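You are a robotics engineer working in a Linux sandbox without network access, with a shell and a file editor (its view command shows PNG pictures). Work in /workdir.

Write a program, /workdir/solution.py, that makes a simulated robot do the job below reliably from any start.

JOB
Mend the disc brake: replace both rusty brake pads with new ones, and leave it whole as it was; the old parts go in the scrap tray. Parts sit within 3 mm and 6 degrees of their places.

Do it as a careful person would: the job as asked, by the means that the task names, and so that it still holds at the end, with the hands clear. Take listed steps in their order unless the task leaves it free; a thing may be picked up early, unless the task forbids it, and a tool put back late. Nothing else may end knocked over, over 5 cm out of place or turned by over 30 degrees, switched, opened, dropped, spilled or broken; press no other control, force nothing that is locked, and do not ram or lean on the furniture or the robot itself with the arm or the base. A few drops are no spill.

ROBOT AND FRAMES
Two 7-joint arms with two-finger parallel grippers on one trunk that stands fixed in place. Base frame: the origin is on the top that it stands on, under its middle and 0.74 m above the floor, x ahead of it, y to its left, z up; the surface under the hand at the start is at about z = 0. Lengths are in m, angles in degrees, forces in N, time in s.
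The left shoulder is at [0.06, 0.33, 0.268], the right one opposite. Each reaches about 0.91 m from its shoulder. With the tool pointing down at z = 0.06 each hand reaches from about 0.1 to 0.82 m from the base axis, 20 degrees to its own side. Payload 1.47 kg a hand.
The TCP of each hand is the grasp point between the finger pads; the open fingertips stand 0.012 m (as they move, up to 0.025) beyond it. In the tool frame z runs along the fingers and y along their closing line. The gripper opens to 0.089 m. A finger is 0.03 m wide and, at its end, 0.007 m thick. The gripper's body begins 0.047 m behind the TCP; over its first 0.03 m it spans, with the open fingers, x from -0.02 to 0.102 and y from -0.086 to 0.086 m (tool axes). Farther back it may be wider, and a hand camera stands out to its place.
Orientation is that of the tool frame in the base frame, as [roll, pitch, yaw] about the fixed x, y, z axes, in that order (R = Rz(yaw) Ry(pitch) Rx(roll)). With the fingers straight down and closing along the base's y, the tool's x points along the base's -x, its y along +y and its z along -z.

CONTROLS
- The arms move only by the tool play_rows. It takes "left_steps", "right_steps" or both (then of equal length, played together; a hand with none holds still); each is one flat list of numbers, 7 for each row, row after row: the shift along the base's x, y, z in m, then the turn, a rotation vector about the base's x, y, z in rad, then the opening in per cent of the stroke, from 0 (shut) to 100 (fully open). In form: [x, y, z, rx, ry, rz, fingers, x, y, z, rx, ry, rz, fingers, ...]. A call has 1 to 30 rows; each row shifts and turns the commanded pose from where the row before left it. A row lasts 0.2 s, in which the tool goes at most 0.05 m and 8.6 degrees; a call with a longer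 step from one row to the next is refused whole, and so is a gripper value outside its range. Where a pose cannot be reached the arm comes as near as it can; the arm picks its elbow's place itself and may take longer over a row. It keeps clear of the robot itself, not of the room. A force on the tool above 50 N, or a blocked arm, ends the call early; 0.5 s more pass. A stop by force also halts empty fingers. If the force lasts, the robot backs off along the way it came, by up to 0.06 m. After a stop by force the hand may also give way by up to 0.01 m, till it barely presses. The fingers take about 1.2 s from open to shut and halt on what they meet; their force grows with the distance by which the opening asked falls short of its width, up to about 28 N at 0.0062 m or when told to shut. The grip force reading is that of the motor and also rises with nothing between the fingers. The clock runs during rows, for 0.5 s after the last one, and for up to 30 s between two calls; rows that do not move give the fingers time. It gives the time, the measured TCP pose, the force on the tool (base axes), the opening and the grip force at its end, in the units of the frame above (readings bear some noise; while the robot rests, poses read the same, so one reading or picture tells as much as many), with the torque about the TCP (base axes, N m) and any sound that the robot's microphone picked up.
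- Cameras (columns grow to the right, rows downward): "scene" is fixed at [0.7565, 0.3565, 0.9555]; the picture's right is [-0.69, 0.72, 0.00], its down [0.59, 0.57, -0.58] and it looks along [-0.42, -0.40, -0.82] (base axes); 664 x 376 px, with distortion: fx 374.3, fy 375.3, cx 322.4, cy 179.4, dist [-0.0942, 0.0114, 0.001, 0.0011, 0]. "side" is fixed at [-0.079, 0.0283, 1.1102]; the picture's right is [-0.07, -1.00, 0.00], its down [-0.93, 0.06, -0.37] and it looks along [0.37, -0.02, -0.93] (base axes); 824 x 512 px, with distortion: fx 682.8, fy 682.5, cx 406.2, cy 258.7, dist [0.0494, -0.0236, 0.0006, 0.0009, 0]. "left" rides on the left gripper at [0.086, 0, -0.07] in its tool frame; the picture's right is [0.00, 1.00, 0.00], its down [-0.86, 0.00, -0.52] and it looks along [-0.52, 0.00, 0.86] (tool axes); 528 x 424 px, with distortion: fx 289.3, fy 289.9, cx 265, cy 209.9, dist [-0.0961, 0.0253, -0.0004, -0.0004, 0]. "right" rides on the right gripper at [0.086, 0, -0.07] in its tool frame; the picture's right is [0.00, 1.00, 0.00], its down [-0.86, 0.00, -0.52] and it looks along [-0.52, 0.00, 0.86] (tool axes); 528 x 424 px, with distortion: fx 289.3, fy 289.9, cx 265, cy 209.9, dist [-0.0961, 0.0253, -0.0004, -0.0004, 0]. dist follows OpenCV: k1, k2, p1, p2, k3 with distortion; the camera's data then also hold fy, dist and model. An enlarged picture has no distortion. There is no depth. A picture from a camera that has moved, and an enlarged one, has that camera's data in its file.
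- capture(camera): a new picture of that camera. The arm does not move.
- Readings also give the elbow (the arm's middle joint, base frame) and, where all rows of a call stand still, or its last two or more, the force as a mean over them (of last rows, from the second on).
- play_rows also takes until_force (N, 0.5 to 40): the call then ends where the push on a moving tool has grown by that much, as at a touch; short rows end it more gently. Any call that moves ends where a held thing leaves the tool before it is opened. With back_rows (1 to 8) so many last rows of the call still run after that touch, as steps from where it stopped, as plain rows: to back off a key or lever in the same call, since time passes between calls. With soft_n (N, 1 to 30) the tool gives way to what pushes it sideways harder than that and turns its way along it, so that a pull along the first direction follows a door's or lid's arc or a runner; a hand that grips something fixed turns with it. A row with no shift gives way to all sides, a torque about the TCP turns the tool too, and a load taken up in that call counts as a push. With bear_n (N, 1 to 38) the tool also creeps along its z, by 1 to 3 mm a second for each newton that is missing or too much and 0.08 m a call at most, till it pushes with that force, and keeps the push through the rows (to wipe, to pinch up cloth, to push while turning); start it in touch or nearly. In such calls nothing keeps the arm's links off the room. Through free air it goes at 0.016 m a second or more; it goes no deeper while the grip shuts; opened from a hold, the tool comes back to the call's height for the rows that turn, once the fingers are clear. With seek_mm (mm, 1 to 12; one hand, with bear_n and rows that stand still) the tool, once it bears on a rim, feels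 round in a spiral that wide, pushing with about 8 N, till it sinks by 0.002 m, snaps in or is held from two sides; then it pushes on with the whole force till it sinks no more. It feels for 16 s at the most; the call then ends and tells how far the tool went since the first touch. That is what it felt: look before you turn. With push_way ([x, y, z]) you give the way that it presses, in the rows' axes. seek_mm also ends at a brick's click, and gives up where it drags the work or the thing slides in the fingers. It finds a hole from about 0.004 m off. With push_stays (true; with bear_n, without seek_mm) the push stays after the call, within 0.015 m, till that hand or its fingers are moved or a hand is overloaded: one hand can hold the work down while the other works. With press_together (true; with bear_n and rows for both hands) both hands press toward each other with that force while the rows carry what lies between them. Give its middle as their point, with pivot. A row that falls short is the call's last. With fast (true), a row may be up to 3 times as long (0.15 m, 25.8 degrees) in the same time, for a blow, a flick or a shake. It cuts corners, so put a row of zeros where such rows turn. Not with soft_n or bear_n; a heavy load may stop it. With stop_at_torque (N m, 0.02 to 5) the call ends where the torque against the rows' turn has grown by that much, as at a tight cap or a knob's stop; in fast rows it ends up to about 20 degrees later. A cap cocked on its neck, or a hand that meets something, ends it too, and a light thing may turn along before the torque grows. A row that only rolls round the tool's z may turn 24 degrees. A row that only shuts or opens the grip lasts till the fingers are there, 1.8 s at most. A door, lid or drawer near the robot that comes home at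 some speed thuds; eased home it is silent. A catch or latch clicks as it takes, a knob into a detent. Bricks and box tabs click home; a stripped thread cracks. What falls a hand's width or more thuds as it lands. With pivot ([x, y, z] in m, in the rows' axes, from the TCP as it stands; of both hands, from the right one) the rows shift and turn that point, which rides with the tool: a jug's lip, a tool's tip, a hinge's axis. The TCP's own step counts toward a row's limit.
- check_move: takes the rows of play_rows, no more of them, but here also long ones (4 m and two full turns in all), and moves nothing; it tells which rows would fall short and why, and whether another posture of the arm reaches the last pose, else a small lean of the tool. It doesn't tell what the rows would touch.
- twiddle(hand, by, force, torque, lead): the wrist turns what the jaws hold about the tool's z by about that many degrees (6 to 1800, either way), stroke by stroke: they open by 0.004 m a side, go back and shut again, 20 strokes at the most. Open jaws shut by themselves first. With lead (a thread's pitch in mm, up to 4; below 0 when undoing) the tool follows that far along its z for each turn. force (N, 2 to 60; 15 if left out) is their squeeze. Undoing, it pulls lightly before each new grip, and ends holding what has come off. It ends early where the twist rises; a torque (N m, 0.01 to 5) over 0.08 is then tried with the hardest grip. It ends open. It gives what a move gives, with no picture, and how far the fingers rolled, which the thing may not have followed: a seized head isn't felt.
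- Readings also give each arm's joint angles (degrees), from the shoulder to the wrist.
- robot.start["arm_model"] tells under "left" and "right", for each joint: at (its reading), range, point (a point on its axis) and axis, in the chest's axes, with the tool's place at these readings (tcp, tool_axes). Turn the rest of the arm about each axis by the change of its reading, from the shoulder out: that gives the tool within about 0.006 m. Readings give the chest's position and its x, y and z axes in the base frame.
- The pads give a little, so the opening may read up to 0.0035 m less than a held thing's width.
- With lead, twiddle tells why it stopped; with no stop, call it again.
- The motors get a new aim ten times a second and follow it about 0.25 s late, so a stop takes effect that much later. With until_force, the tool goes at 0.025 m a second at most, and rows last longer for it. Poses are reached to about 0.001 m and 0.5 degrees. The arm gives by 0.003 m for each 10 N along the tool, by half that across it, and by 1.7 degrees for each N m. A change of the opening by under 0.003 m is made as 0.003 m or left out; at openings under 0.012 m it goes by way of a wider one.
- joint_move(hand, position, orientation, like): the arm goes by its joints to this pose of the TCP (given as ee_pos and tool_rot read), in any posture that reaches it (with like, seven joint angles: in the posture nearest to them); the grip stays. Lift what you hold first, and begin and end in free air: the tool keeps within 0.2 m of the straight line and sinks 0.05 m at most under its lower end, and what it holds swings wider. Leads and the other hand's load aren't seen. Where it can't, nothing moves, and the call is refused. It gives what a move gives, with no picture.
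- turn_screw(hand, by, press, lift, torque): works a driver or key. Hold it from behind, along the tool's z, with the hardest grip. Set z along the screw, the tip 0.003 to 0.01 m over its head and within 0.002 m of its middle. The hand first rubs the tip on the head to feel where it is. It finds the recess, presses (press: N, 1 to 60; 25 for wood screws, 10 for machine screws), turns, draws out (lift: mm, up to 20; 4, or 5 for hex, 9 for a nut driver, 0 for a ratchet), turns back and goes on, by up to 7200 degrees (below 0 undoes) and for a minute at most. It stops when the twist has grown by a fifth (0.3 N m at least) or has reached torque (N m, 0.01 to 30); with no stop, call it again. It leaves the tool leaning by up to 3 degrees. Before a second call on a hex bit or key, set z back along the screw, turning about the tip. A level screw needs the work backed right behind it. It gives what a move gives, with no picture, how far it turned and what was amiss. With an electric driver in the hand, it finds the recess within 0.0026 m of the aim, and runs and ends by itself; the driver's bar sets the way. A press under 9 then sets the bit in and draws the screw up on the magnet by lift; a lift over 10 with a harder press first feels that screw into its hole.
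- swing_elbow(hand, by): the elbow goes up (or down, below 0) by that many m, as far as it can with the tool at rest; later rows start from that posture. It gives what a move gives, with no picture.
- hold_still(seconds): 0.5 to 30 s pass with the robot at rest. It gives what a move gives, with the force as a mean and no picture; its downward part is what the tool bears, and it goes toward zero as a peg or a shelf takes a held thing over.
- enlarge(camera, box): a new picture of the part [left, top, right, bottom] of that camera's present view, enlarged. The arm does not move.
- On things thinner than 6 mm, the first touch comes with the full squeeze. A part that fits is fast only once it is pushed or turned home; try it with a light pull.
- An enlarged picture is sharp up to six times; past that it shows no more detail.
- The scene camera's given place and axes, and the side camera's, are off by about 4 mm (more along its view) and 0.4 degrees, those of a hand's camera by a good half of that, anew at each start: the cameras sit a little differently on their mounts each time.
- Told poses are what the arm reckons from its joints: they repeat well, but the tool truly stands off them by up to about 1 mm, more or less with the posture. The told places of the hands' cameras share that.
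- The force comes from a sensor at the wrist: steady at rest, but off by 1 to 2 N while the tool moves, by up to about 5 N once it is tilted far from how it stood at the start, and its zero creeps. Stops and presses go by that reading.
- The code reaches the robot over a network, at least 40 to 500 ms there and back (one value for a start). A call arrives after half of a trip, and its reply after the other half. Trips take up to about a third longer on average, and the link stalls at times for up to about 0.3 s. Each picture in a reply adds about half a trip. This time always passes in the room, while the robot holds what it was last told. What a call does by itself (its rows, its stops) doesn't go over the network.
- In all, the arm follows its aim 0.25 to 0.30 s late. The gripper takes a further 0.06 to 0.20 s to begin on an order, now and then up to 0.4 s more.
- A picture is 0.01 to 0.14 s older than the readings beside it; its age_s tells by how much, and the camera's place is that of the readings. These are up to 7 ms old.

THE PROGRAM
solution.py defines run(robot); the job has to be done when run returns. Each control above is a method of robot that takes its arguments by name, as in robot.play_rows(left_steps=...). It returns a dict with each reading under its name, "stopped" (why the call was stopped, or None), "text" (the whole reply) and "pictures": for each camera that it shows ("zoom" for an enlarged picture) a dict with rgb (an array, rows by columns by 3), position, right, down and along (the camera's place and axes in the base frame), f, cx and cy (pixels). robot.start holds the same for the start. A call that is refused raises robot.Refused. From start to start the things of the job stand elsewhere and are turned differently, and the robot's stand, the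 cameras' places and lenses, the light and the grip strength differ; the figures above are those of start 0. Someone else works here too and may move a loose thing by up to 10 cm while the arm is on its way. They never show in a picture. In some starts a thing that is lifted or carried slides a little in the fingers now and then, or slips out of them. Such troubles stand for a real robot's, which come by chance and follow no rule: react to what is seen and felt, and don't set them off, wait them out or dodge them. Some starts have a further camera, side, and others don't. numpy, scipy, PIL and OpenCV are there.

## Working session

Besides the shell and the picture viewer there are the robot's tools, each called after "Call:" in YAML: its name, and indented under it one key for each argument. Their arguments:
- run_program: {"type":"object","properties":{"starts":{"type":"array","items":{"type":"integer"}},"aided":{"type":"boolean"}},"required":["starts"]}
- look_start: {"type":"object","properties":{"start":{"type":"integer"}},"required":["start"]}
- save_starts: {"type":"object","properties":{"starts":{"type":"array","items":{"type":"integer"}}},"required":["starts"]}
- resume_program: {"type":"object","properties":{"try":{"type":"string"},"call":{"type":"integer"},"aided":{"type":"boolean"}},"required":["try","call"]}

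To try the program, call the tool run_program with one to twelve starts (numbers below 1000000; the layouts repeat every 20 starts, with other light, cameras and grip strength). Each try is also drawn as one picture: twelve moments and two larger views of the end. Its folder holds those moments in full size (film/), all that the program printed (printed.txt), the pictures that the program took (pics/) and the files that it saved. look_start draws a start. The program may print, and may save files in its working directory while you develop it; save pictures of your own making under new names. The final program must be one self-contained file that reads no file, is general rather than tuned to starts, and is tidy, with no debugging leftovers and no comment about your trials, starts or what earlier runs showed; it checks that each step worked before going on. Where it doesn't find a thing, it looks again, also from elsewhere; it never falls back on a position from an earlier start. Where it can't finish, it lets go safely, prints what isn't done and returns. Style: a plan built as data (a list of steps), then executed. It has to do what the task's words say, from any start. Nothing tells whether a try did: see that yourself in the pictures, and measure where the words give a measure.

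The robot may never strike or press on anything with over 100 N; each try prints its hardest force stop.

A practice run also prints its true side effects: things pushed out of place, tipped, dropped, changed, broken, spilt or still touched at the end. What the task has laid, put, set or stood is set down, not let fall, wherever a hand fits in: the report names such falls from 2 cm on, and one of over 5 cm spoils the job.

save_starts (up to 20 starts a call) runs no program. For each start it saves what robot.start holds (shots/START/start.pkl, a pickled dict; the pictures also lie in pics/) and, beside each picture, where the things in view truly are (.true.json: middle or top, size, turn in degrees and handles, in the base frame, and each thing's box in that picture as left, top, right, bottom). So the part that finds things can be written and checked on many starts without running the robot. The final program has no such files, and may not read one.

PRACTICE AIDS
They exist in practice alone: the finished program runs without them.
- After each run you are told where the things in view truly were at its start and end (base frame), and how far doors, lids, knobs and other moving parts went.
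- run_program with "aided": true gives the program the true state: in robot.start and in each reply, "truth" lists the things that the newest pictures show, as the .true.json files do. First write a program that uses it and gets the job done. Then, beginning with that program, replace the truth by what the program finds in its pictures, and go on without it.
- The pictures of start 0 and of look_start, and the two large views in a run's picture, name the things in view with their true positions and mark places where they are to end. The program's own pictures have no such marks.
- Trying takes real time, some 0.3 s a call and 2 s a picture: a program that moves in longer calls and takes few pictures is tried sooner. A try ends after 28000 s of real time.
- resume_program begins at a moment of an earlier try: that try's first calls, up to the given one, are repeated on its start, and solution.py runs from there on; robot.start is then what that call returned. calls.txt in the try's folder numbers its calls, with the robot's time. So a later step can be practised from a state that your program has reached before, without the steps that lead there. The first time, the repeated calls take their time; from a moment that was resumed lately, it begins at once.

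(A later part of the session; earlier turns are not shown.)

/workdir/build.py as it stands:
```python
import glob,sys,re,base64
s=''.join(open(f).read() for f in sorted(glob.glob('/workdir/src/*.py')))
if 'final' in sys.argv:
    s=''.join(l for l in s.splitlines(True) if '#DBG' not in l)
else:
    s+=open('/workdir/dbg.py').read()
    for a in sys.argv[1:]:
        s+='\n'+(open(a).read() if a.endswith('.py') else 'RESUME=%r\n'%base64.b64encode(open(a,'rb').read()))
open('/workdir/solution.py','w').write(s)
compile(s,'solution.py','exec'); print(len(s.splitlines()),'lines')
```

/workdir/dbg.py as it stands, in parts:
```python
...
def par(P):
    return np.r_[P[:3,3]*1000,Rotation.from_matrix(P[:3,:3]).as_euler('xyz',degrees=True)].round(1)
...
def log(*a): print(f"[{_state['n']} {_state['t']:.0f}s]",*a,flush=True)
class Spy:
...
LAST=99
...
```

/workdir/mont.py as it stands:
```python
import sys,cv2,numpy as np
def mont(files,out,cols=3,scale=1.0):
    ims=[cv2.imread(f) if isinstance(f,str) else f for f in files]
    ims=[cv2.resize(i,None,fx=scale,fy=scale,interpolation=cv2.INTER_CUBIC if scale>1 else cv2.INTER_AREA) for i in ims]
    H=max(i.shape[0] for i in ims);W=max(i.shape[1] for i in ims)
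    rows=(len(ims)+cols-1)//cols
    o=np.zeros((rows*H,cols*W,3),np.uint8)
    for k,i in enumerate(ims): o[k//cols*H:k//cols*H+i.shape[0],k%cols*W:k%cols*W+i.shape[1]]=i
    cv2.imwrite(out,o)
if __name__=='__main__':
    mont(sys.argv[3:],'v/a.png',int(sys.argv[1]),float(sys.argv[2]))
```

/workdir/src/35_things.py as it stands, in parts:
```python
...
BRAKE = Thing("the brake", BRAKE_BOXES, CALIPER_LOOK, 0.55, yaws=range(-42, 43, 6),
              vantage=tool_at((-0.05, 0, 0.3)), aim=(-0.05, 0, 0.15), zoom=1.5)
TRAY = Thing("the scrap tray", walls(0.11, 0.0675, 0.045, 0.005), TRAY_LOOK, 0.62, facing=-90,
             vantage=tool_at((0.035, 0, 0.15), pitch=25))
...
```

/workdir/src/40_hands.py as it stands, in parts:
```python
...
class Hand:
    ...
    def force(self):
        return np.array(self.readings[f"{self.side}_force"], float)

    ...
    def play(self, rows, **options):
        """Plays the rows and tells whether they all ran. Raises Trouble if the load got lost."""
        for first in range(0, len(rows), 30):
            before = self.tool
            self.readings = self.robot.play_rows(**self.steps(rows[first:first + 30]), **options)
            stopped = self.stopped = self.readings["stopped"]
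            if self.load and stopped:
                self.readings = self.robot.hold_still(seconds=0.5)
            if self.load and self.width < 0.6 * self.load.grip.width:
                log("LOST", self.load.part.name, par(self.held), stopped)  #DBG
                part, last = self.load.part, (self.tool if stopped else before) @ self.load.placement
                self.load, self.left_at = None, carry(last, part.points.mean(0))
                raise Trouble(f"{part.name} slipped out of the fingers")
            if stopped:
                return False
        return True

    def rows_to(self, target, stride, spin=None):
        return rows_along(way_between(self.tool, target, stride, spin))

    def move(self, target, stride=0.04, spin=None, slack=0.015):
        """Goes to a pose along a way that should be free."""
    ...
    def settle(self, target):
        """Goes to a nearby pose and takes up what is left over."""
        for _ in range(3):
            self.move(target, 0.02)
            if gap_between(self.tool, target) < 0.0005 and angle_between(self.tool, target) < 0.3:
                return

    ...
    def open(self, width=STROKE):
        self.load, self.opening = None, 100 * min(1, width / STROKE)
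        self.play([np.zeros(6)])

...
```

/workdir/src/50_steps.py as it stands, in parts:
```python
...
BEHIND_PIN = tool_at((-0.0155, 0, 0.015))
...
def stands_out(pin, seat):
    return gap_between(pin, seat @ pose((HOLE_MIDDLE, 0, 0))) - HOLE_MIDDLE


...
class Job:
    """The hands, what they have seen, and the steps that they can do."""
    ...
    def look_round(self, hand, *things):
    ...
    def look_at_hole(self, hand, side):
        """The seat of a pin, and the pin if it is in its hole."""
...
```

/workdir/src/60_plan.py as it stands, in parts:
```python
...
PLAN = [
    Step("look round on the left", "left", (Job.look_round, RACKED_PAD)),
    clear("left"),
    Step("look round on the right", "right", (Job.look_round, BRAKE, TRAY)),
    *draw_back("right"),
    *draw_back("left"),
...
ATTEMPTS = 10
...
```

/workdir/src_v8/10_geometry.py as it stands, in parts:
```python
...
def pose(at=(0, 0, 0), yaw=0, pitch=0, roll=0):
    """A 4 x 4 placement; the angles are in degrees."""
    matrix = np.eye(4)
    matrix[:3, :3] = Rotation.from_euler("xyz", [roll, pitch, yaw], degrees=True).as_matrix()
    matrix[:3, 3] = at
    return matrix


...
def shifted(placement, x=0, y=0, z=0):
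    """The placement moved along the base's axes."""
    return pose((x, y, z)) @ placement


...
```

Call:
run_program:
  starts: [100,101,102,103,104,105,106,107,108,109]

```text
start 100: the program ran to its end; ended at 710 s after 437 calls; force stops 0; side effects: none; picture: runs/042_start100/film.png
truly, at the start (base frame, m): new brake pad middle [0.278, 0.202, 0.067], turned -108.0 degrees; new brake pad middle [0.341, 0.181, 0.067], turned 72.0 degrees; retaining pin middle [0.378, -0.047, 0.15], turned -90.0 degrees; retaining pin middle [0.378, -0.103, 0.15], turned -90.0 degrees; rusty brake pad middle [0.372, -0.075, 0.153], turned -90.0 degrees; rusty brake pad middle [0.408, -0.075, 0.153], turned 90.0 degrees; scrap tray inside top [0.436, -0.372, 0.004], turned -95.0 degrees; scrap tray middle [0.436, -0.372, 0.023], turned -95.0 degrees; pin dish middle [0.27, -0.34, 0.006], turned -90.0 degrees; pad holder middle [0.303, 0.193, 0.014], turned -108.0 degrees; leaflet middle [0.61, 0.217, 0.133], turned -74.0 degrees; brake fluid bottle middle [0.71, -0.395, 0.109], turned -98.0 degrees
truly, at the end (base frame, m): new brake pad middle [0.408, -0.076, 0.153], turned 90.0 degrees; new brake pad middle [0.372, -0.075, 0.153], turned -90.0 degrees; retaining pin middle [0.378, -0.047, 0.15], turned -90.0 degrees; retaining pin middle [0.378, -0.103, 0.15], turned -90.0 degrees; rusty brake pad middle [0.434, -0.397, 0.012], turned 176.0 degrees; rusty brake pad middle [0.438, -0.339, 0.026], turned -5.0 degrees; scrap tray inside top [0.436, -0.372, 0.004], turned -95.0 degrees; pin dish middle [0.27, -0.34, 0.006], turned -90.0 degrees; scrap tray middle [0.436, -0.372, 0.023], turned -95.0 degrees
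Done.

start 101: the program ran to its end; ended at 607 s after 435 calls; force stops 0; side effects: none; picture: runs/042_start101/film.png
truly, at the start (base frame, m): new brake pad middle [0.194, 0.218, 0.067], turned -54.0 degrees; new brake pad middle [0.248, 0.256, 0.067], turned 126.0 degrees; retaining pin middle [0.378, 0.103, 0.15], turned -90.0 degrees; retaining pin middle [0.378, 0.047, 0.15], turned -90.0 degrees; rusty brake pad middle [0.372, 0.075, 0.153], turned -90.0 degrees; rusty brake pad middle [0.408, 0.075, 0.153], turned 90.0 degrees; scrap tray inside top [0.496, -0.245, 0.004], turned -107.0 degrees; pad holder middle [0.215, 0.233, 0.014], turned -54.0 degrees
truly, at the end (base frame, m): new brake pad middle [0.408, 0.074, 0.153], turned 90.0 degrees; new brake pad middle [0.372, 0.075, 0.153], turned -90.0 degrees; retaining pin middle [0.378, 0.103, 0.15], turned -89.0 degrees; retaining pin middle [0.378, 0.047, 0.15], turned -90.0 degrees; rusty brake pad middle [0.489, -0.268, 0.012], turned 162.0 degrees; rusty brake pad middle [0.506, -0.212, 0.025], turned -17.0 degrees; scrap tray inside top [0.496, -0.245, 0.004], turned -107.0 degrees
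Done.

start 102: the program ran to its end; ended at 638 s after 430 calls; force stops 0; side effects: none; picture: runs/042_start102/film.png
truly, at the start (base frame, m): new brake pad middle [0.329, 0.284, 0.067], turned -77.0 degrees; new brake pad middle [0.393, 0.299, 0.067], turned 103.0 degrees; retaining pin middle [0.378, 0.053, 0.15], turned -90.0 degrees; retaining pin middle [0.378, -0.003, 0.15], turned -90.0 degrees; rusty brake pad middle [0.372, 0.025, 0.153], turned -90.0 degrees; rusty brake pad middle [0.408, 0.025, 0.153], turned 90.0 degrees; scrap tray inside top [0.48, -0.287, 0.004], turned -94.0 degrees; pad holder middle [0.354, 0.29, 0.014], turned -77.0 degrees; leaflet middle [0.593, 0.42, 0.133], turned -88.0 degrees
truly, at the end (base frame, m): new brake pad middle [0.408, 0.026, 0.153], turned 90.0 degrees; new brake pad middle [0.372, 0.025, 0.153], turned -90.0 degrees; retaining pin middle [0.378, 0.053, 0.15], turned -90.0 degrees; retaining pin middle [0.378, -0.003, 0.15], turned -89.0 degrees; rusty brake pad middle [0.477, -0.312, 0.012], turned 176.0 degrees; rusty brake pad middle [0.481, -0.254, 0.026], turned -4.0 degrees; scrap tray inside top [0.48, -0.287, 0.004], turned -94.0 degrees; pad holder middle [0.354, 0.29, 0.014], turned -77.0 degrees
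Done.

start 103: the program ran to its end; ended at 552 s after 415 calls; force stops 0; side effects: none; picture: runs/042_start103/film.png
truly, at the start (base frame, m): new brake pad middle [0.239, 0.283, 0.067], turned -97.0 degrees; new brake pad middle [0.305, 0.275, 0.067], turned 83.0 degrees; retaining pin middle [0.328, 0.053, 0.15], turned -90.0 degrees; retaining pin middle [0.328, -0.003, 0.15], turned -90.0 degrees; rusty brake pad middle [0.322, 0.025, 0.153], turned -90.0 degrees; rusty brake pad middle [0.358, 0.025, 0.153], turned 90.0 degrees; scrap tray inside top [0.418, -0.277, 0.004], turned -104.0 degrees; pad holder middle [0.265, 0.28, 0.014], turned -97.0 degrees; leaflet middle [0.532, 0.385, 0.133], turned -69.0 degrees
truly, at the end (base frame, m): new brake pad middle [0.359, 0.024, 0.153], turned 90.0 degrees; new brake pad middle [0.322, 0.024, 0.153], turned -90.0 degrees; retaining pin middle [0.328, 0.053, 0.15], turned -90.0 degrees; retaining pin middle [0.328, -0.003, 0.15], turned -90.0 degrees; rusty brake pad middle [0.41, -0.301, 0.012], turned 166.0 degrees; rusty brake pad middle [0.425, -0.246, 0.026], turned -14.0 degrees; scrap tray inside top [0.418, -0.277, 0.004], turned -104.0 degrees; leaflet middle [0.532, 0.385, 0.133], turned -69.0 degrees; pad holder middle [0.265, 0.28, 0.014], turned -97.0 degrees
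Done.

start 104: the program ran to its end; ended at 638 s after 428 calls; force stops 0; side effects: none; picture: runs/042_start104/film.png
truly, at the start (base frame, m): new brake pad middle [0.361, 0.34, 0.067], turned -53.0 degrees; new brake pad middle [0.414, 0.38, 0.067], turned 127.0 degrees; retaining pin middle [0.378, 0.103, 0.15], turned -90.0 degrees; retaining pin middle [0.378, 0.047, 0.15], turned -90.0 degrees; rusty brake pad middle [0.372, 0.075, 0.153], turned -90.0 degrees; rusty brake pad middle [0.408, 0.075, 0.153], turned 90.0 degrees; scrap tray inside top [0.459, -0.257, 0.004], turned -85.0 degrees; pad holder middle [0.382, 0.356, 0.014], turned -53.0 degrees; scrap tray middle [0.459, -0.257, 0.023], turned -85.0 degrees; leaflet middle [0.666, 0.417, 0.133], turned -85.0 degrees; brake fluid bottle middle [0.71, -0.245, 0.109], turned -98.0 degrees
truly, at the end (base frame, m): new brake pad middle [0.408, 0.074, 0.153], turned 90.0 degrees; new brake pad middle [0.372, 0.074, 0.153], turned -90.0 degrees; retaining pin middle [0.378, 0.103, 0.15], turned -90.0 degrees; retaining pin middle [0.378, 0.047, 0.15], turned -89.0 degrees; rusty brake pad middle [0.46, -0.281, 0.012], turned -175.0 degrees; rusty brake pad middle [0.456, -0.223, 0.026], turned 5.0 degrees; scrap tray inside top [0.459, -0.257, 0.004], turned -85.0 degrees; pad holder middle [0.382, 0.356, 0.014], turned -53.0 degrees
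Done.

start 105: the program ran to its end; ended at 761 s after 576 calls; force stops 0; side effects: none; picture: runs/042_start105/film.png
truly, at the start (base frame, m): new brake pad middle [0.201, 0.245, 0.067], turned -80.0 degrees; new brake pad middle [0.266, 0.256, 0.067], turned 100.0 degrees; retaining pin middle [0.378, 0.053, 0.15], turned -90.0 degrees; retaining pin middle [0.378, -0.003, 0.15], turned -90.0 degrees; rusty brake pad middle [0.372, 0.025, 0.153], turned -90.0 degrees; rusty brake pad middle [0.408, 0.025, 0.153], turned 90.0 degrees; scrap tray inside top [0.495, -0.268, 0.004], turned -51.0 degrees; pin dish middle [0.27, -0.24, 0.006], turned -90.0 degrees; scrap tray middle [0.495, -0.268, 0.023], turned -51.0 degrees; pad holder middle [0.226, 0.249, 0.014], turned -80.0 degrees; leaflet middle [0.552, 0.365, 0.133], turned -79.0 degrees
truly, at the end (base frame, m): new brake pad middle [0.408, 0.025, 0.153], turned 90.0 degrees; new brake pad middle [0.372, 0.025, 0.153], turned -90.0 degrees; retaining pin middle [0.367, 0.053, 0.15], turned -90.0 degrees; retaining pin middle [0.378, -0.003, 0.15], turned -90.0 degrees; rusty brake pad middle [0.511, -0.288, 0.012], turned -140.0 degrees; rusty brake pad middle [0.474, -0.243, 0.026], turned 39.0 degrees; scrap tray inside top [0.495, -0.268, 0.004], turned -51.0 degrees; leaflet middle [0.552, 0.365, 0.133], turned -79.0 degrees
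Not done: press the left pin home

start 106: the program ran to its end; ended at 558 s after 424 calls; force stops 0; side effects: none; picture: runs/042_start106/film.png
truly, at the start (base frame, m): new brake pad middle [0.174, 0.239, 0.067], turned -75.0 degrees; new brake pad middle [0.238, 0.256, 0.067], turned 105.0 degrees; retaining pin middle [0.328, 0.003, 0.15], turned -90.0 degrees; retaining pin middle [0.328, -0.053, 0.15], turned -90.0 degrees; rusty brake pad middle [0.322, -0.025, 0.153], turned -90.0 degrees; rusty brake pad middle [0.358, -0.025, 0.153], turned 90.0 degrees; scrap tray inside top [0.438, -0.355, 0.004], turned -74.0 degrees; leaflet middle [0.563, 0.306, 0.133], turned -78.0 degrees; pad holder middle [0.199, 0.246, 0.014], turned -75.0 degrees
truly, at the end (base frame, m): new brake pad middle [0.358, -0.026, 0.153], turned 90.0 degrees; new brake pad middle [0.322, -0.025, 0.153], turned -90.0 degrees; retaining pin middle [0.328, 0.003, 0.15], turned -90.0 degrees; retaining pin middle [0.328, -0.053, 0.15], turned -90.0 degrees; rusty brake pad middle [0.446, -0.381, 0.012], turned -164.0 degrees; rusty brake pad middle [0.428, -0.324, 0.025], turned 16.0 degrees; scrap tray inside top [0.438, -0.355, 0.004], turned -74.0 degrees; scrap tray middle [0.438, -0.355, 0.023], turned -74.0 degrees
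Done.

start 107: the program ran to its end; ended at 673 s after 418 calls; force stops 0; side effects: none; picture: runs/042_start107/film.png
truly, at the start (base frame, m): new brake pad middle [0.218, 0.186, 0.067], turned -55.0 degrees; new brake pad middle [0.272, 0.224, 0.067], turned 125.0 degrees; retaining pin middle [0.378, -0.047, 0.15], turned -90.0 degrees; retaining pin middle [0.378, -0.103, 0.15], turned -90.0 degrees; rusty brake pad middle [0.372, -0.075, 0.153], turned -90.0 degrees; rusty brake pad middle [0.408, -0.075, 0.153], turned 90.0 degrees; scrap tray inside top [0.44, -0.349, 0.004], turned -89.0 degrees; leaflet middle [0.568, 0.242, 0.133], turned -78.0 degrees; pad holder middle [0.239, 0.201, 0.014], turned -55.0 degrees
truly, at the end (base frame, m): new brake pad middle [0.408, -0.074, 0.153], turned 90.0 degrees; new brake pad middle [0.372, -0.076, 0.153], turned -90.0 degrees; retaining pin middle [0.378, -0.047, 0.15], turned -89.0 degrees; retaining pin middle [0.378, -0.103, 0.15], turned -89.0 degrees; rusty brake pad middle [0.441, -0.373, 0.012], turned -178.0 degrees; rusty brake pad middle [0.439, -0.314, 0.025], turned 1.0 degrees; scrap tray inside top [0.44, -0.349, 0.004], turned -89.0 degrees; pin dish middle [0.27, -0.34, 0.006], turned -90.0 degrees
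Done.

start 108: the program ran to its end; ended at 613 s after 428 calls; force stops 0; side effects: none; picture: runs/042_start108/film.png
truly, at the start (base frame, m): new brake pad middle [0.222, 0.266, 0.067], turned -113.0 degrees; new brake pad middle [0.283, 0.24, 0.067], turned 67.0 degrees; retaining pin middle [0.378, 0.053, 0.15], turned -90.0 degrees; retaining pin middle [0.378, -0.003, 0.15], turned -90.0 degrees; rusty brake pad middle [0.372, 0.025, 0.153], turned -90.0 degrees; rusty brake pad middle [0.408, 0.025, 0.153], turned 90.0 degrees; scrap tray inside top [0.421, -0.313, 0.004], turned -83.0 degrees; pin dish middle [0.27, -0.24, 0.006], turned -90.0 degrees; scrap tray middle [0.421, -0.313, 0.023], turned -83.0 degrees; pad holder middle [0.246, 0.255, 0.014], turned -113.0 degrees; leaflet middle [0.615, 0.347, 0.133], turned -92.0 degrees
truly, at the end (base frame, m): new brake pad middle [0.409, 0.024, 0.153], turned 90.0 degrees; new brake pad middle [0.372, 0.024, 0.153], turned -90.0 degrees; retaining pin middle [0.378, 0.053, 0.15], turned -89.0 degrees; retaining pin middle [0.378, -0.003, 0.15], turned -90.0 degrees; rusty brake pad middle [0.425, -0.337, 0.012], turned -173.0 degrees; rusty brake pad middle [0.416, -0.28, 0.026], turned 7.0 degrees; scrap tray inside top [0.421, -0.313, 0.004], turned -83.0 degrees
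Done.

start 109: the program ran to its end; ended at 584 s after 394 calls; force stops 0; side effects: none; picture: runs/042_start109/film.png
truly, at the start (base frame, m): new brake pad middle [0.291, 0.283, 0.067], turned -115.0 degrees; new brake pad middle [0.351, 0.255, 0.067], turned 65.0 degrees; retaining pin middle [0.328, 0.003, 0.15], turned -90.0 degrees; retaining pin middle [0.328, -0.053, 0.15], turned -90.0 degrees; rusty brake pad middle [0.322, -0.025, 0.153], turned -90.0 degrees; rusty brake pad middle [0.358, -0.025, 0.153], turned 90.0 degrees; scrap tray inside top [0.435, -0.313, 0.004], turned -61.0 degrees; leaflet middle [0.567, 0.335, 0.133], turned -90.0 degrees; scrap tray middle [0.435, -0.313, 0.023], turned -61.0 degrees; pad holder middle [0.315, 0.272, 0.014], turned -115.0 degrees; pin dish middle [0.22, -0.29, 0.006], turned -90.0 degrees
truly, at the end (base frame, m): new brake pad middle [0.358, -0.024, 0.153], turned 90.0 degrees; new brake pad middle [0.322, -0.024, 0.153], turned -90.0 degrees; retaining pin middle [0.328, 0.003, 0.15], turned -90.0 degrees; retaining pin middle [0.328, -0.053, 0.15], turned -90.0 degrees; rusty brake pad middle [0.446, -0.335, 0.012], turned -151.0 degrees; rusty brake pad middle [0.418, -0.285, 0.026], turned 29.0 degrees; scrap tray inside top [0.435, -0.313, 0.004], turned -61.0 degrees
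Done.
```

```bash
cd /workdir; cat runs/042_start105/printed.txt; ls runs/042_start105/pics | tail -60 | tr '\n' ' '; awk '$1>290' runs/042_start105/calls.txt | awk '{printf "%s:%s(%s) ",$1,$4,$2}' | sed 's/play_rows/p/g' | cut -c1-3500
```

```text
Not done: press the left pin home
371_zoom.json 371_zoom.png 373_zoom.json 373_zoom.png 410_zoom.json 410_zoom.png 412_zoom.json 412_zoom.png 424_zoom.json 424_zoom.png 426_zoom.json 426_zoom.png 437_zoom.json 437_zoom.png 439_zoom.json 439_zoom.png 451_zoom.json 451_zoom.png 453_zoom.json 453_zoom.png 465_zoom.json 465_zoom.png 467_zoom.json 467_zoom.png 478_zoom.json 478_zoom.png 480_zoom.json 480_zoom.png 490_zoom.json 490_zoom.png 492_zoom.json 492_zoom.png 503_zoom.json 503_zoom.png 505_zoom.json 505_zoom.png 517_zoom.json 517_zoom.png 519_zoom.json 519_zoom.png 530_zoom.json 530_zoom.png 532_zoom.json 532_zoom.png 544_zoom.json 544_zoom.png 547_zoom.json 547_zoom.png 557_zoom.json 557_zoom.png 575_zoom.json 575_zoom.png 577_zoom.json 577_zoom.png 613_zoom.json 613_zoom.png 615_zoom.json 615_zoom.png 627_zoom.json 627_zoom.png 291:p(385.7) 292:p(388.9) 293:p(390.9) 294:p(392.1) 295:p(392.9) 296:p(394.1) 297:p(395.6) 298:enlarge(395.7) 299:p(399.7) 300:p(402.9) 301:enlarge(402.9) 302:p(404.3) 303:p(405.9) 304:p(407.1) 305:p(407.9) 306:p(408.6) 307:p(412.0) 308:p(412.8) 309:p(413.6) 310:p(414.4) 311:p(415.8) 312:enlarge(415.8) 313:p(417.5) 314:p(419.1) 315:p(420.3) 316:p(421.8) 317:p(423.4) 318:p(425.0) 319:p(426.6) 320:p(428.2) 321:p(429.8) 322:p(431.4) 323:p(433.0) 324:p(434.6) 325:p(435.8) 326:p(437.0) 327:p(438.2) 328:p(439.4) 329:p(441.2) 330:enlarge(441.2) 331:p(442.2) 332:enlarge(442.2) 333:p(443.4) 334:p(445.2) 335:p(446.4) 336:p(447.1) 337:p(447.9) 338:p(451.3) 339:p(452.1) 340:p(452.9) 341:p(453.7) 342:p(455.1)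 343:p(456.2) 344:p(457.8) 345:p(459.4) 346:p(461.0) 347:p(462.6) 348:p(464.2) 349:p(465.8) 350:p(467.4) 351:p(468.9) 352:p(470.5) 353:p(472.1) 354:p(473.7) 355:p(475.3) 356:p(477.0) 357:p(478.6) 358:p(480.2) 359:p(481.8) 360:p(483.6) 361:p(484.9) 362:p(486.1) 363:p(487.2) 364:p(488.1) 365:p(489.0) 366:p(490.6) 367:enlarge(490.7) 368:p(491.6) 369:enlarge(491.7) 370:p(493.9) 371:p(495.2) 372:p(496.4) 373:p(497.2) 374:p(498.0) 375:p(501.5) 376:p(502.2) 377:p(503.2) 378:p(504.4) 379:p(506.4) 380:enlarge(506.5) 381:p(507.4) 382:enlarge(507.5) 383:p(509.7) 384:p(510.9) 385:p(512.1) 386:p(512.9) 387:p(513.6) 388:p(517.1) 389:p(517.9) 390:p(518.9) 391:p(520.1) 392:p(522.3) 393:enlarge(522.3) 394:p(523.3) 395:enlarge(523.4) 396:p(525.5) 397:p(526.7) 398:p(527.9) 399:p(528.7) 400:p(529.5) 401:p(533.1) 402:p(533.9) 403:p(534.8) 404:p(536.0) 405:p(538.0) 406:enlarge(538.1) 407:p(539.0) 408:enlarge(539.1) 409:p(541.2) 410:p(542.4) 411:p(543.6) 412:p(544.4) 413:p(545.2) 414:p(548.7) 415:p(549.5) 416:p(550.5) 417:p(551.6) 418:p(553.6) 419:enlarge(553.7) 420:p(554.6) 421:enlarge(554.7) 422:p(556.9) 423:p(558.1) 424:p(559.2) 425:p(560.0) 426:p(560.8) 427:p(564.3) 428:p(565.3) 429:p(566.3) 430:p(567.5) 431:p(569.4) 432:enlarge(569.5) 433:p(570.5) 434:enlarge(570.5) 435:p(572.6) 436:p(573.8) 437:p(575.0) 438:p(578.3) 439:p(579.1) 440:p(580.1) 441:p(581.4) 442:p(583.4) 443:enlarge(583.4) 444:p(584.4) 445:enlarge(584.4) 446:p(586.6) 447:p(587.8) 448:p(589.0) 449:p(589.8) 450:p(590.5) 451:p(594.1) 452:p(594.9) 453:p(595.8) 454:p(597.2) 455:p(599.2) 456:enlarge(599.2) 457:p(600.2) 458:enlarge(600.2) 459:p(602.4) 460:p(603.6) 461:p(604.8) 462:p(605.6) 463:p(606.4) 464:p(609.8) 465:p(610.5) 466:p(611.5) 467:p(612.7) 468:p(614.7) 469:enlarge(614.8) 470:p(615.7) 471:enlarge(615.8) 472:p(617.9) 473:p(619.3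) 474:p(620.5) 475:p(621.2) 476:p(622.0) 477:p(625.5) 478:p(626.2) 479:p(627.2) 480:p(628.4) 481:p(630.4) 482:enlarge(630.5) 483:p(631.4) 484:enlarge(631.5) 485:p(633.9) 486:p(635.0) 487:p(636.2) 488:p(637.1) 489:p(637.9) 490:p(641.6) 491:p(642.4) 492:p(643.3) 493:p(644.5) 494:p(646.5) 495:enlarge(646.6) 496:p(649.9) 497:p(653.9) 498:enlarge(654.0) 499:p(655.4) 500:p(657.9) 501:p(659.1) 502:p(659.9) 503:p(660.7) 504:p(664.1) 505:p(664.9) 506:p(665.7) 507:p(667.0) 508:enlarge(667.1) 509:p(668.6) 510:p(670.1) 511:p(671.3) 512:p(672.9) 513:p(674.5) 514:p(676.1) 515:p(677.8) 516:p(679.4) 517:p(681.0) 518:p(682.5) 519:p(684.1) 520:p(685.3) 521:p(686.5) 522:p(687.9) 523:p(689.1) 524:p(690.7) 525:enlarge(690.7) 526:p(691.7) 527:enlarge(691.8) 528:p(692.9) 529:p(694.7) 530:p(695.9) 531:p(696.7) 532:p(697.5) 533:p(700.8) 534:p(701.6) 535:p(702.4) 536:p(703.2) 537:p(704.6) 538:p(705.8) 539:p(707.4) 540:p(709.0) 541:p(710.5) 542:p(712.2) 543:p(713.8) 544:p(715.4) 545:p(717.0) 546:p
```

View /workdir/runs/042_start105/film.png

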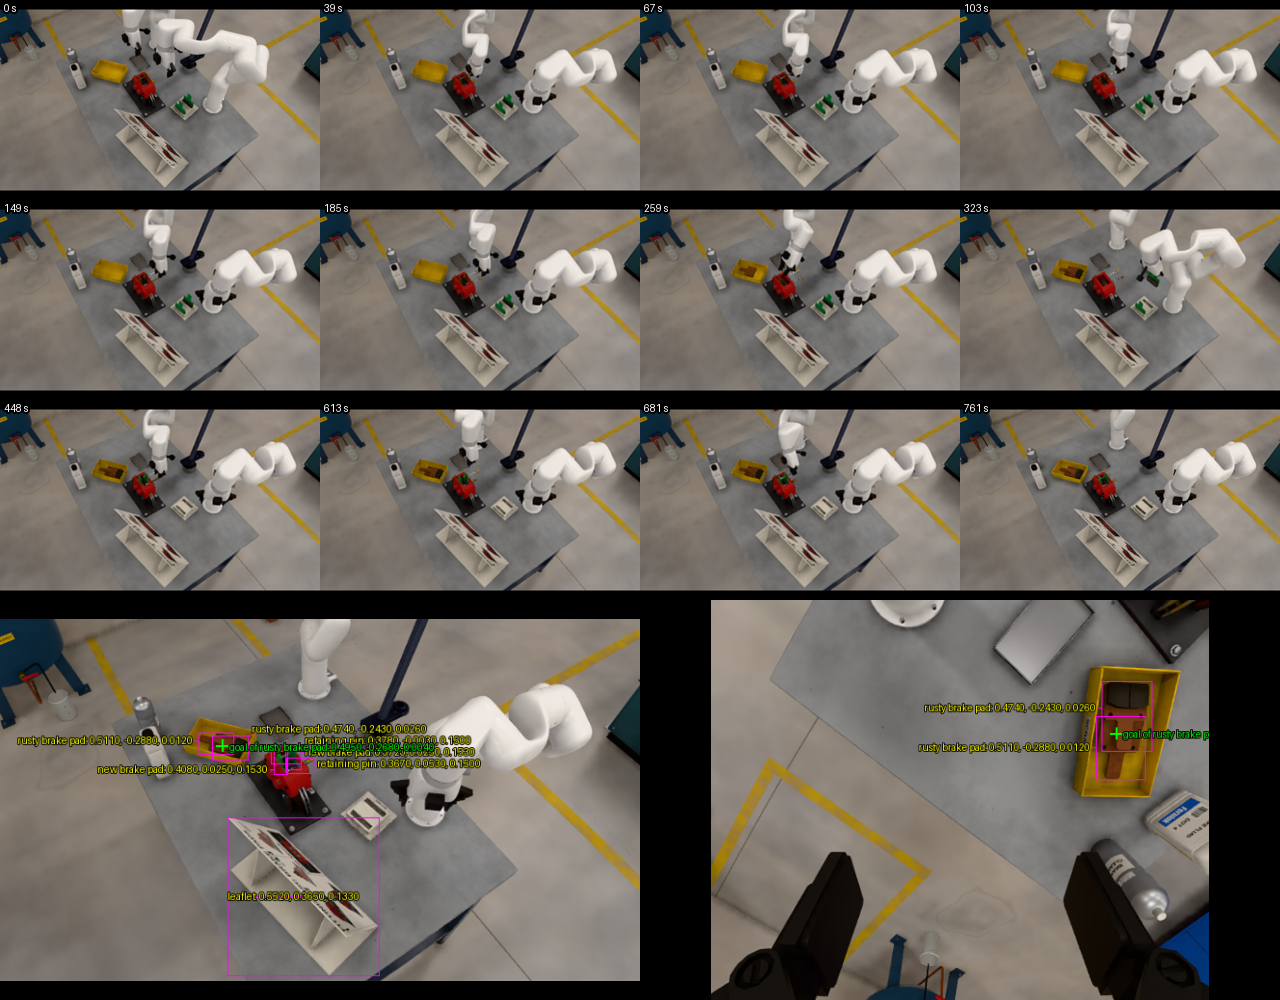

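```bash
cd /workdir && cat > mid.py <<'EOF'
# resume a final-build try: re-find the things, then go on from step FROM
def restore(job):
    job.look_round(job.right,BRAKE,TRAY)
    return [s.what for s in PLAN].index(FROM)
EOF
cat > f1.py <<'EOF'
FROM='advance the left pin'; LAST=[s.what for s in PLAN].index('press the left pin home'); ATTEMPTS=2
EOF
python3 build.py mid.py f1.py; python3 - <<'EOF'
import cv2,sys
sys.path.insert(0,'/workdir')
from mont import mont
import glob
fs=[f'/workdir/runs/042_start105/pics/{n}_zoom.png' for n in (371,410,424,544)]
mont([cv2.imread(f) for f in fs],'/workdir/v/a.png',2,1.0)
EOF
```

```text
1637 lines
```

Call:
resume_program:
  try: "042_start105"
  call: 330
  aided: true

```text
start 105: the program ran to its end; ended at 532 s after 68 calls; force stops 0; side effects: none; picture: runs/043_start105/film.png
truly, at the start (base frame, m): new brake pad middle [0.201, 0.245, 0.067], turned -80.0 degrees; new brake pad middle [0.266, 0.256, 0.067], turned 100.0 degrees; retaining pin middle [0.378, 0.053, 0.15], turned -90.0 degrees; retaining pin middle [0.378, -0.003, 0.15], turned -90.0 degrees; rusty brake pad middle [0.372, 0.025, 0.153], turned -90.0 degrees; rusty brake pad middle [0.408, 0.025, 0.153], turned 90.0 degrees; scrap tray inside top [0.495, -0.268, 0.004], turned -51.0 degrees; pin dish middle [0.27, -0.24, 0.006], turned -90.0 degrees; scrap tray middle [0.495, -0.268, 0.023], turned -51.0 degrees; pad holder middle [0.226, 0.249, 0.014], turned -80.0 degrees; leaflet middle [0.552, 0.365, 0.133], turned -79.0 degrees
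truly, at the end (base frame, m): new brake pad middle [0.408, 0.025, 0.153], turned 90.0 degrees; new brake pad middle [0.372, 0.025, 0.153], turned -90.0 degrees; retaining pin middle [0.367, 0.053, 0.15], turned -90.0 degrees; retaining pin middle [0.31, -0.004, 0.145], turned -88.0 degrees; rusty brake pad middle [0.511, -0.288, 0.012], turned -140.0 degrees; rusty brake pad middle [0.474, -0.243, 0.026], turned 39.0 degrees; scrap tray inside top [0.495, -0.268, 0.004], turned -51.0 degrees; leaflet middle [0.552, 0.365, 0.133], turned -79.0 degrees
Not done: press the left pin home
```

View /workdir/v/a.png

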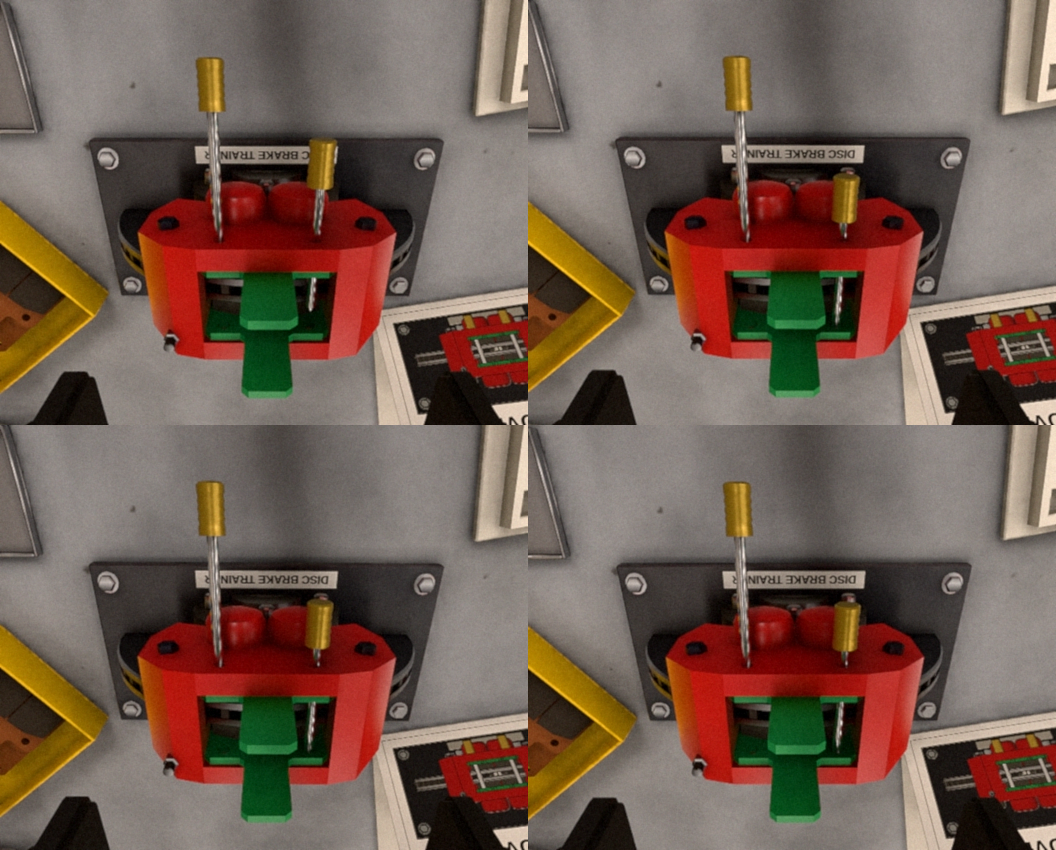

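```bash
cd /workdir && grep -v "   find" runs/043_start105/log.txt | sed 's/stopped in row \([0-9]*\) ([a-z]* hand): /r\1 /; s/the force on the tool changed by as much as was asked.*\[(\[/touch [([/' | cut -c1-220; echo; grep -h -A3 "== advance" runs/035*/log.txt | grep -c .; grep -h "worked\|pressed" runs/035_start0/log.txt runs/035_start25/log.txt | cut -c1-200
```

```text
[3 444s] calibration right [-0.9348 -2.3321  2.9539] 1.0
[4 444s] == advance the left pin
[6 447s] brake right [388.9  22.9   0.4  -0.2  -0.2  -0.2] 0.8910891089108911
[6 447s] pin in hole 0.0306 out 0.0305 [-30.5   0.3  -0.1  -0.    0.   -0.1] 0.953125
[34 489s] worked 19 out 0.0045 mm/stroke [1.  1.3 1.6 1.8 1.4 1.7] [-12.1  -0.8  -0.1]
[41 496s] brake right [388.6  23.9  -0.2   0.    0.3  -0.1] 0.9801980198019802
[41 496s] pin in hole 0.012 out 0.0119 [-11.9  -0.7  -0.1   0.    0.    0.4] 1.0
[41 496s] == press the left pin home
[43 498s] brake right [389.1  23.9   0.4  -0.   -0.1  -0. ] 0.9306930693069307
[43 498s] pin in hole 0.012 out 0.0114 [-11.4  -0.7  -0.1   0.    0.    0.4] 1.0
[49 507s]    STOP r15 touch [([0.2989, 0.0524, 0.1639], [-1.1, 0.3, -0.9], 0.0)]
[49 507s] pressed [ 9.8  0.5  0.8  0.4  0.7 -0.5] [-1.1  0.3 -0.9]
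[54 512s] brake right [389.1  23.7   0.3  -0.   -0.   -0. ] 0.9653465346534653
[54 512s] pin in hole 0.01 out 0.0096 [-9.6  0.1 -0.1  0.   0.  -0.6] 1.0
[54 512s] == press the left pin home
[56 513s] brake right [389.3  23.9   0.2  -0.   -0.2  -0. ] 0.9306930693069307
[56 513s] pin in hole 0.01 out 0.0094 [-9.4  0.3 -0.1  0.   0.  -0.8] 0.984375
[62 523s]    STOP r14 touch [([0.3, 0.0524, 0.1641], [-2.8, -0.1, -0.5], 0.0)]
[62 523s] pressed [ 8.8  0.4  0.3  0.7  0.6 -0.3] [-2.8 -0.1 -0.5]
[67 528s] brake right [388.9  24.3  -0.3   0.1   0.3  -0. ] 0.9405940594059405
[67 528s] pin in hole 0.0107 out 0.0101 [-10.1   0.4  -0.1   0.    0.   -0.9] 1.0
[67 528s] == clear the right hand
Not done: press the left pin home

79
[27 33s] worked 7 out 0.0279 mm/stroke [4.  6.1] [ 7.5 -1.3 -0.7]
[48 59s] worked 7 out 0.0584 mm/stroke [3.4 5.8] [ 0.1 -0.7 -1. ]
[91 111s] worked 10 out 0.03 mm/stroke [1.7 3.1 5.6] [9.1 1.5 0.1]
[114 140s] worked 8 out 0.059 mm/stroke [ 2.3 10.4] [0.5 0.2 0. ]
[287 374s] worked 6 out 0.0267 mm/stroke [3.8 3. ] [-9.9  1.4  0.8]
[312 407s] worked 9 out 0.0031 mm/stroke [2.4 3.7 2.7] [-10.7  -0.8  -0.7]
[326 426s] pressed [-1.2 -0.1  0.6  0.3  0.8 -0.2] [-2.1  0.  -0.5]
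[350 454s] worked 5 out 0.0253 mm/stroke [3.3] [-7.9 -0.7 -0.9]
[371 480s] worked 7 out 0.003 mm/stroke [3.  5.5] [-10.5  -0.9   0.5]
[385 497s] pressed [-1.4 -0.7  0.2  0.2  0.3 -0.3] [-2.2  0.2 -0.7]
[31 47s] worked 12 out 0.0282 mm/stroke [1.8 3.1 3.1 3. ] [13.6 -1.9 -0.6]
[58 85s] worked 11 out 0.0553 mm/stroke [1.6 2.5 2.9] [0.1 0.4 0.5]
[98 143s] worked 11 out 0.0283 mm/stroke [1.7 2.8 3.9] [11.5  0.   0.4]
[123 181s] worked 9 out 0.0601 mm/stroke [1.7 4.6 6.5] [ 0.2 -0.6  0.3]
[286 434s] worked 7 out 0.0273 mm/stroke [4.6 3.6] [-9.7 -1.1  0.6]
[315 480s] worked 13 out 0.0046 mm/stroke [1.4 2.2 2.  2.9] [-13.   -1.1   2.5]
[329 499s] pressed [-2.3  1.6  0.1  0.2  0.7 -0.9] [-28.2  -5.2   9.6]
[357 539s] worked 9 out 0.0269 mm/stroke [4.7 2.1 1.9] [-11.    0.    0.7]
[386 583s] worked 15 out 0.0034 mm/stroke [1.3 2.  2.3 2.  2.1] [-12.    0.4   0.5]
[400 602s] pressed [-2.1 -0.4  1.3  0.6  0.5 -0.3] [-2.1  0.5  0.1]
```

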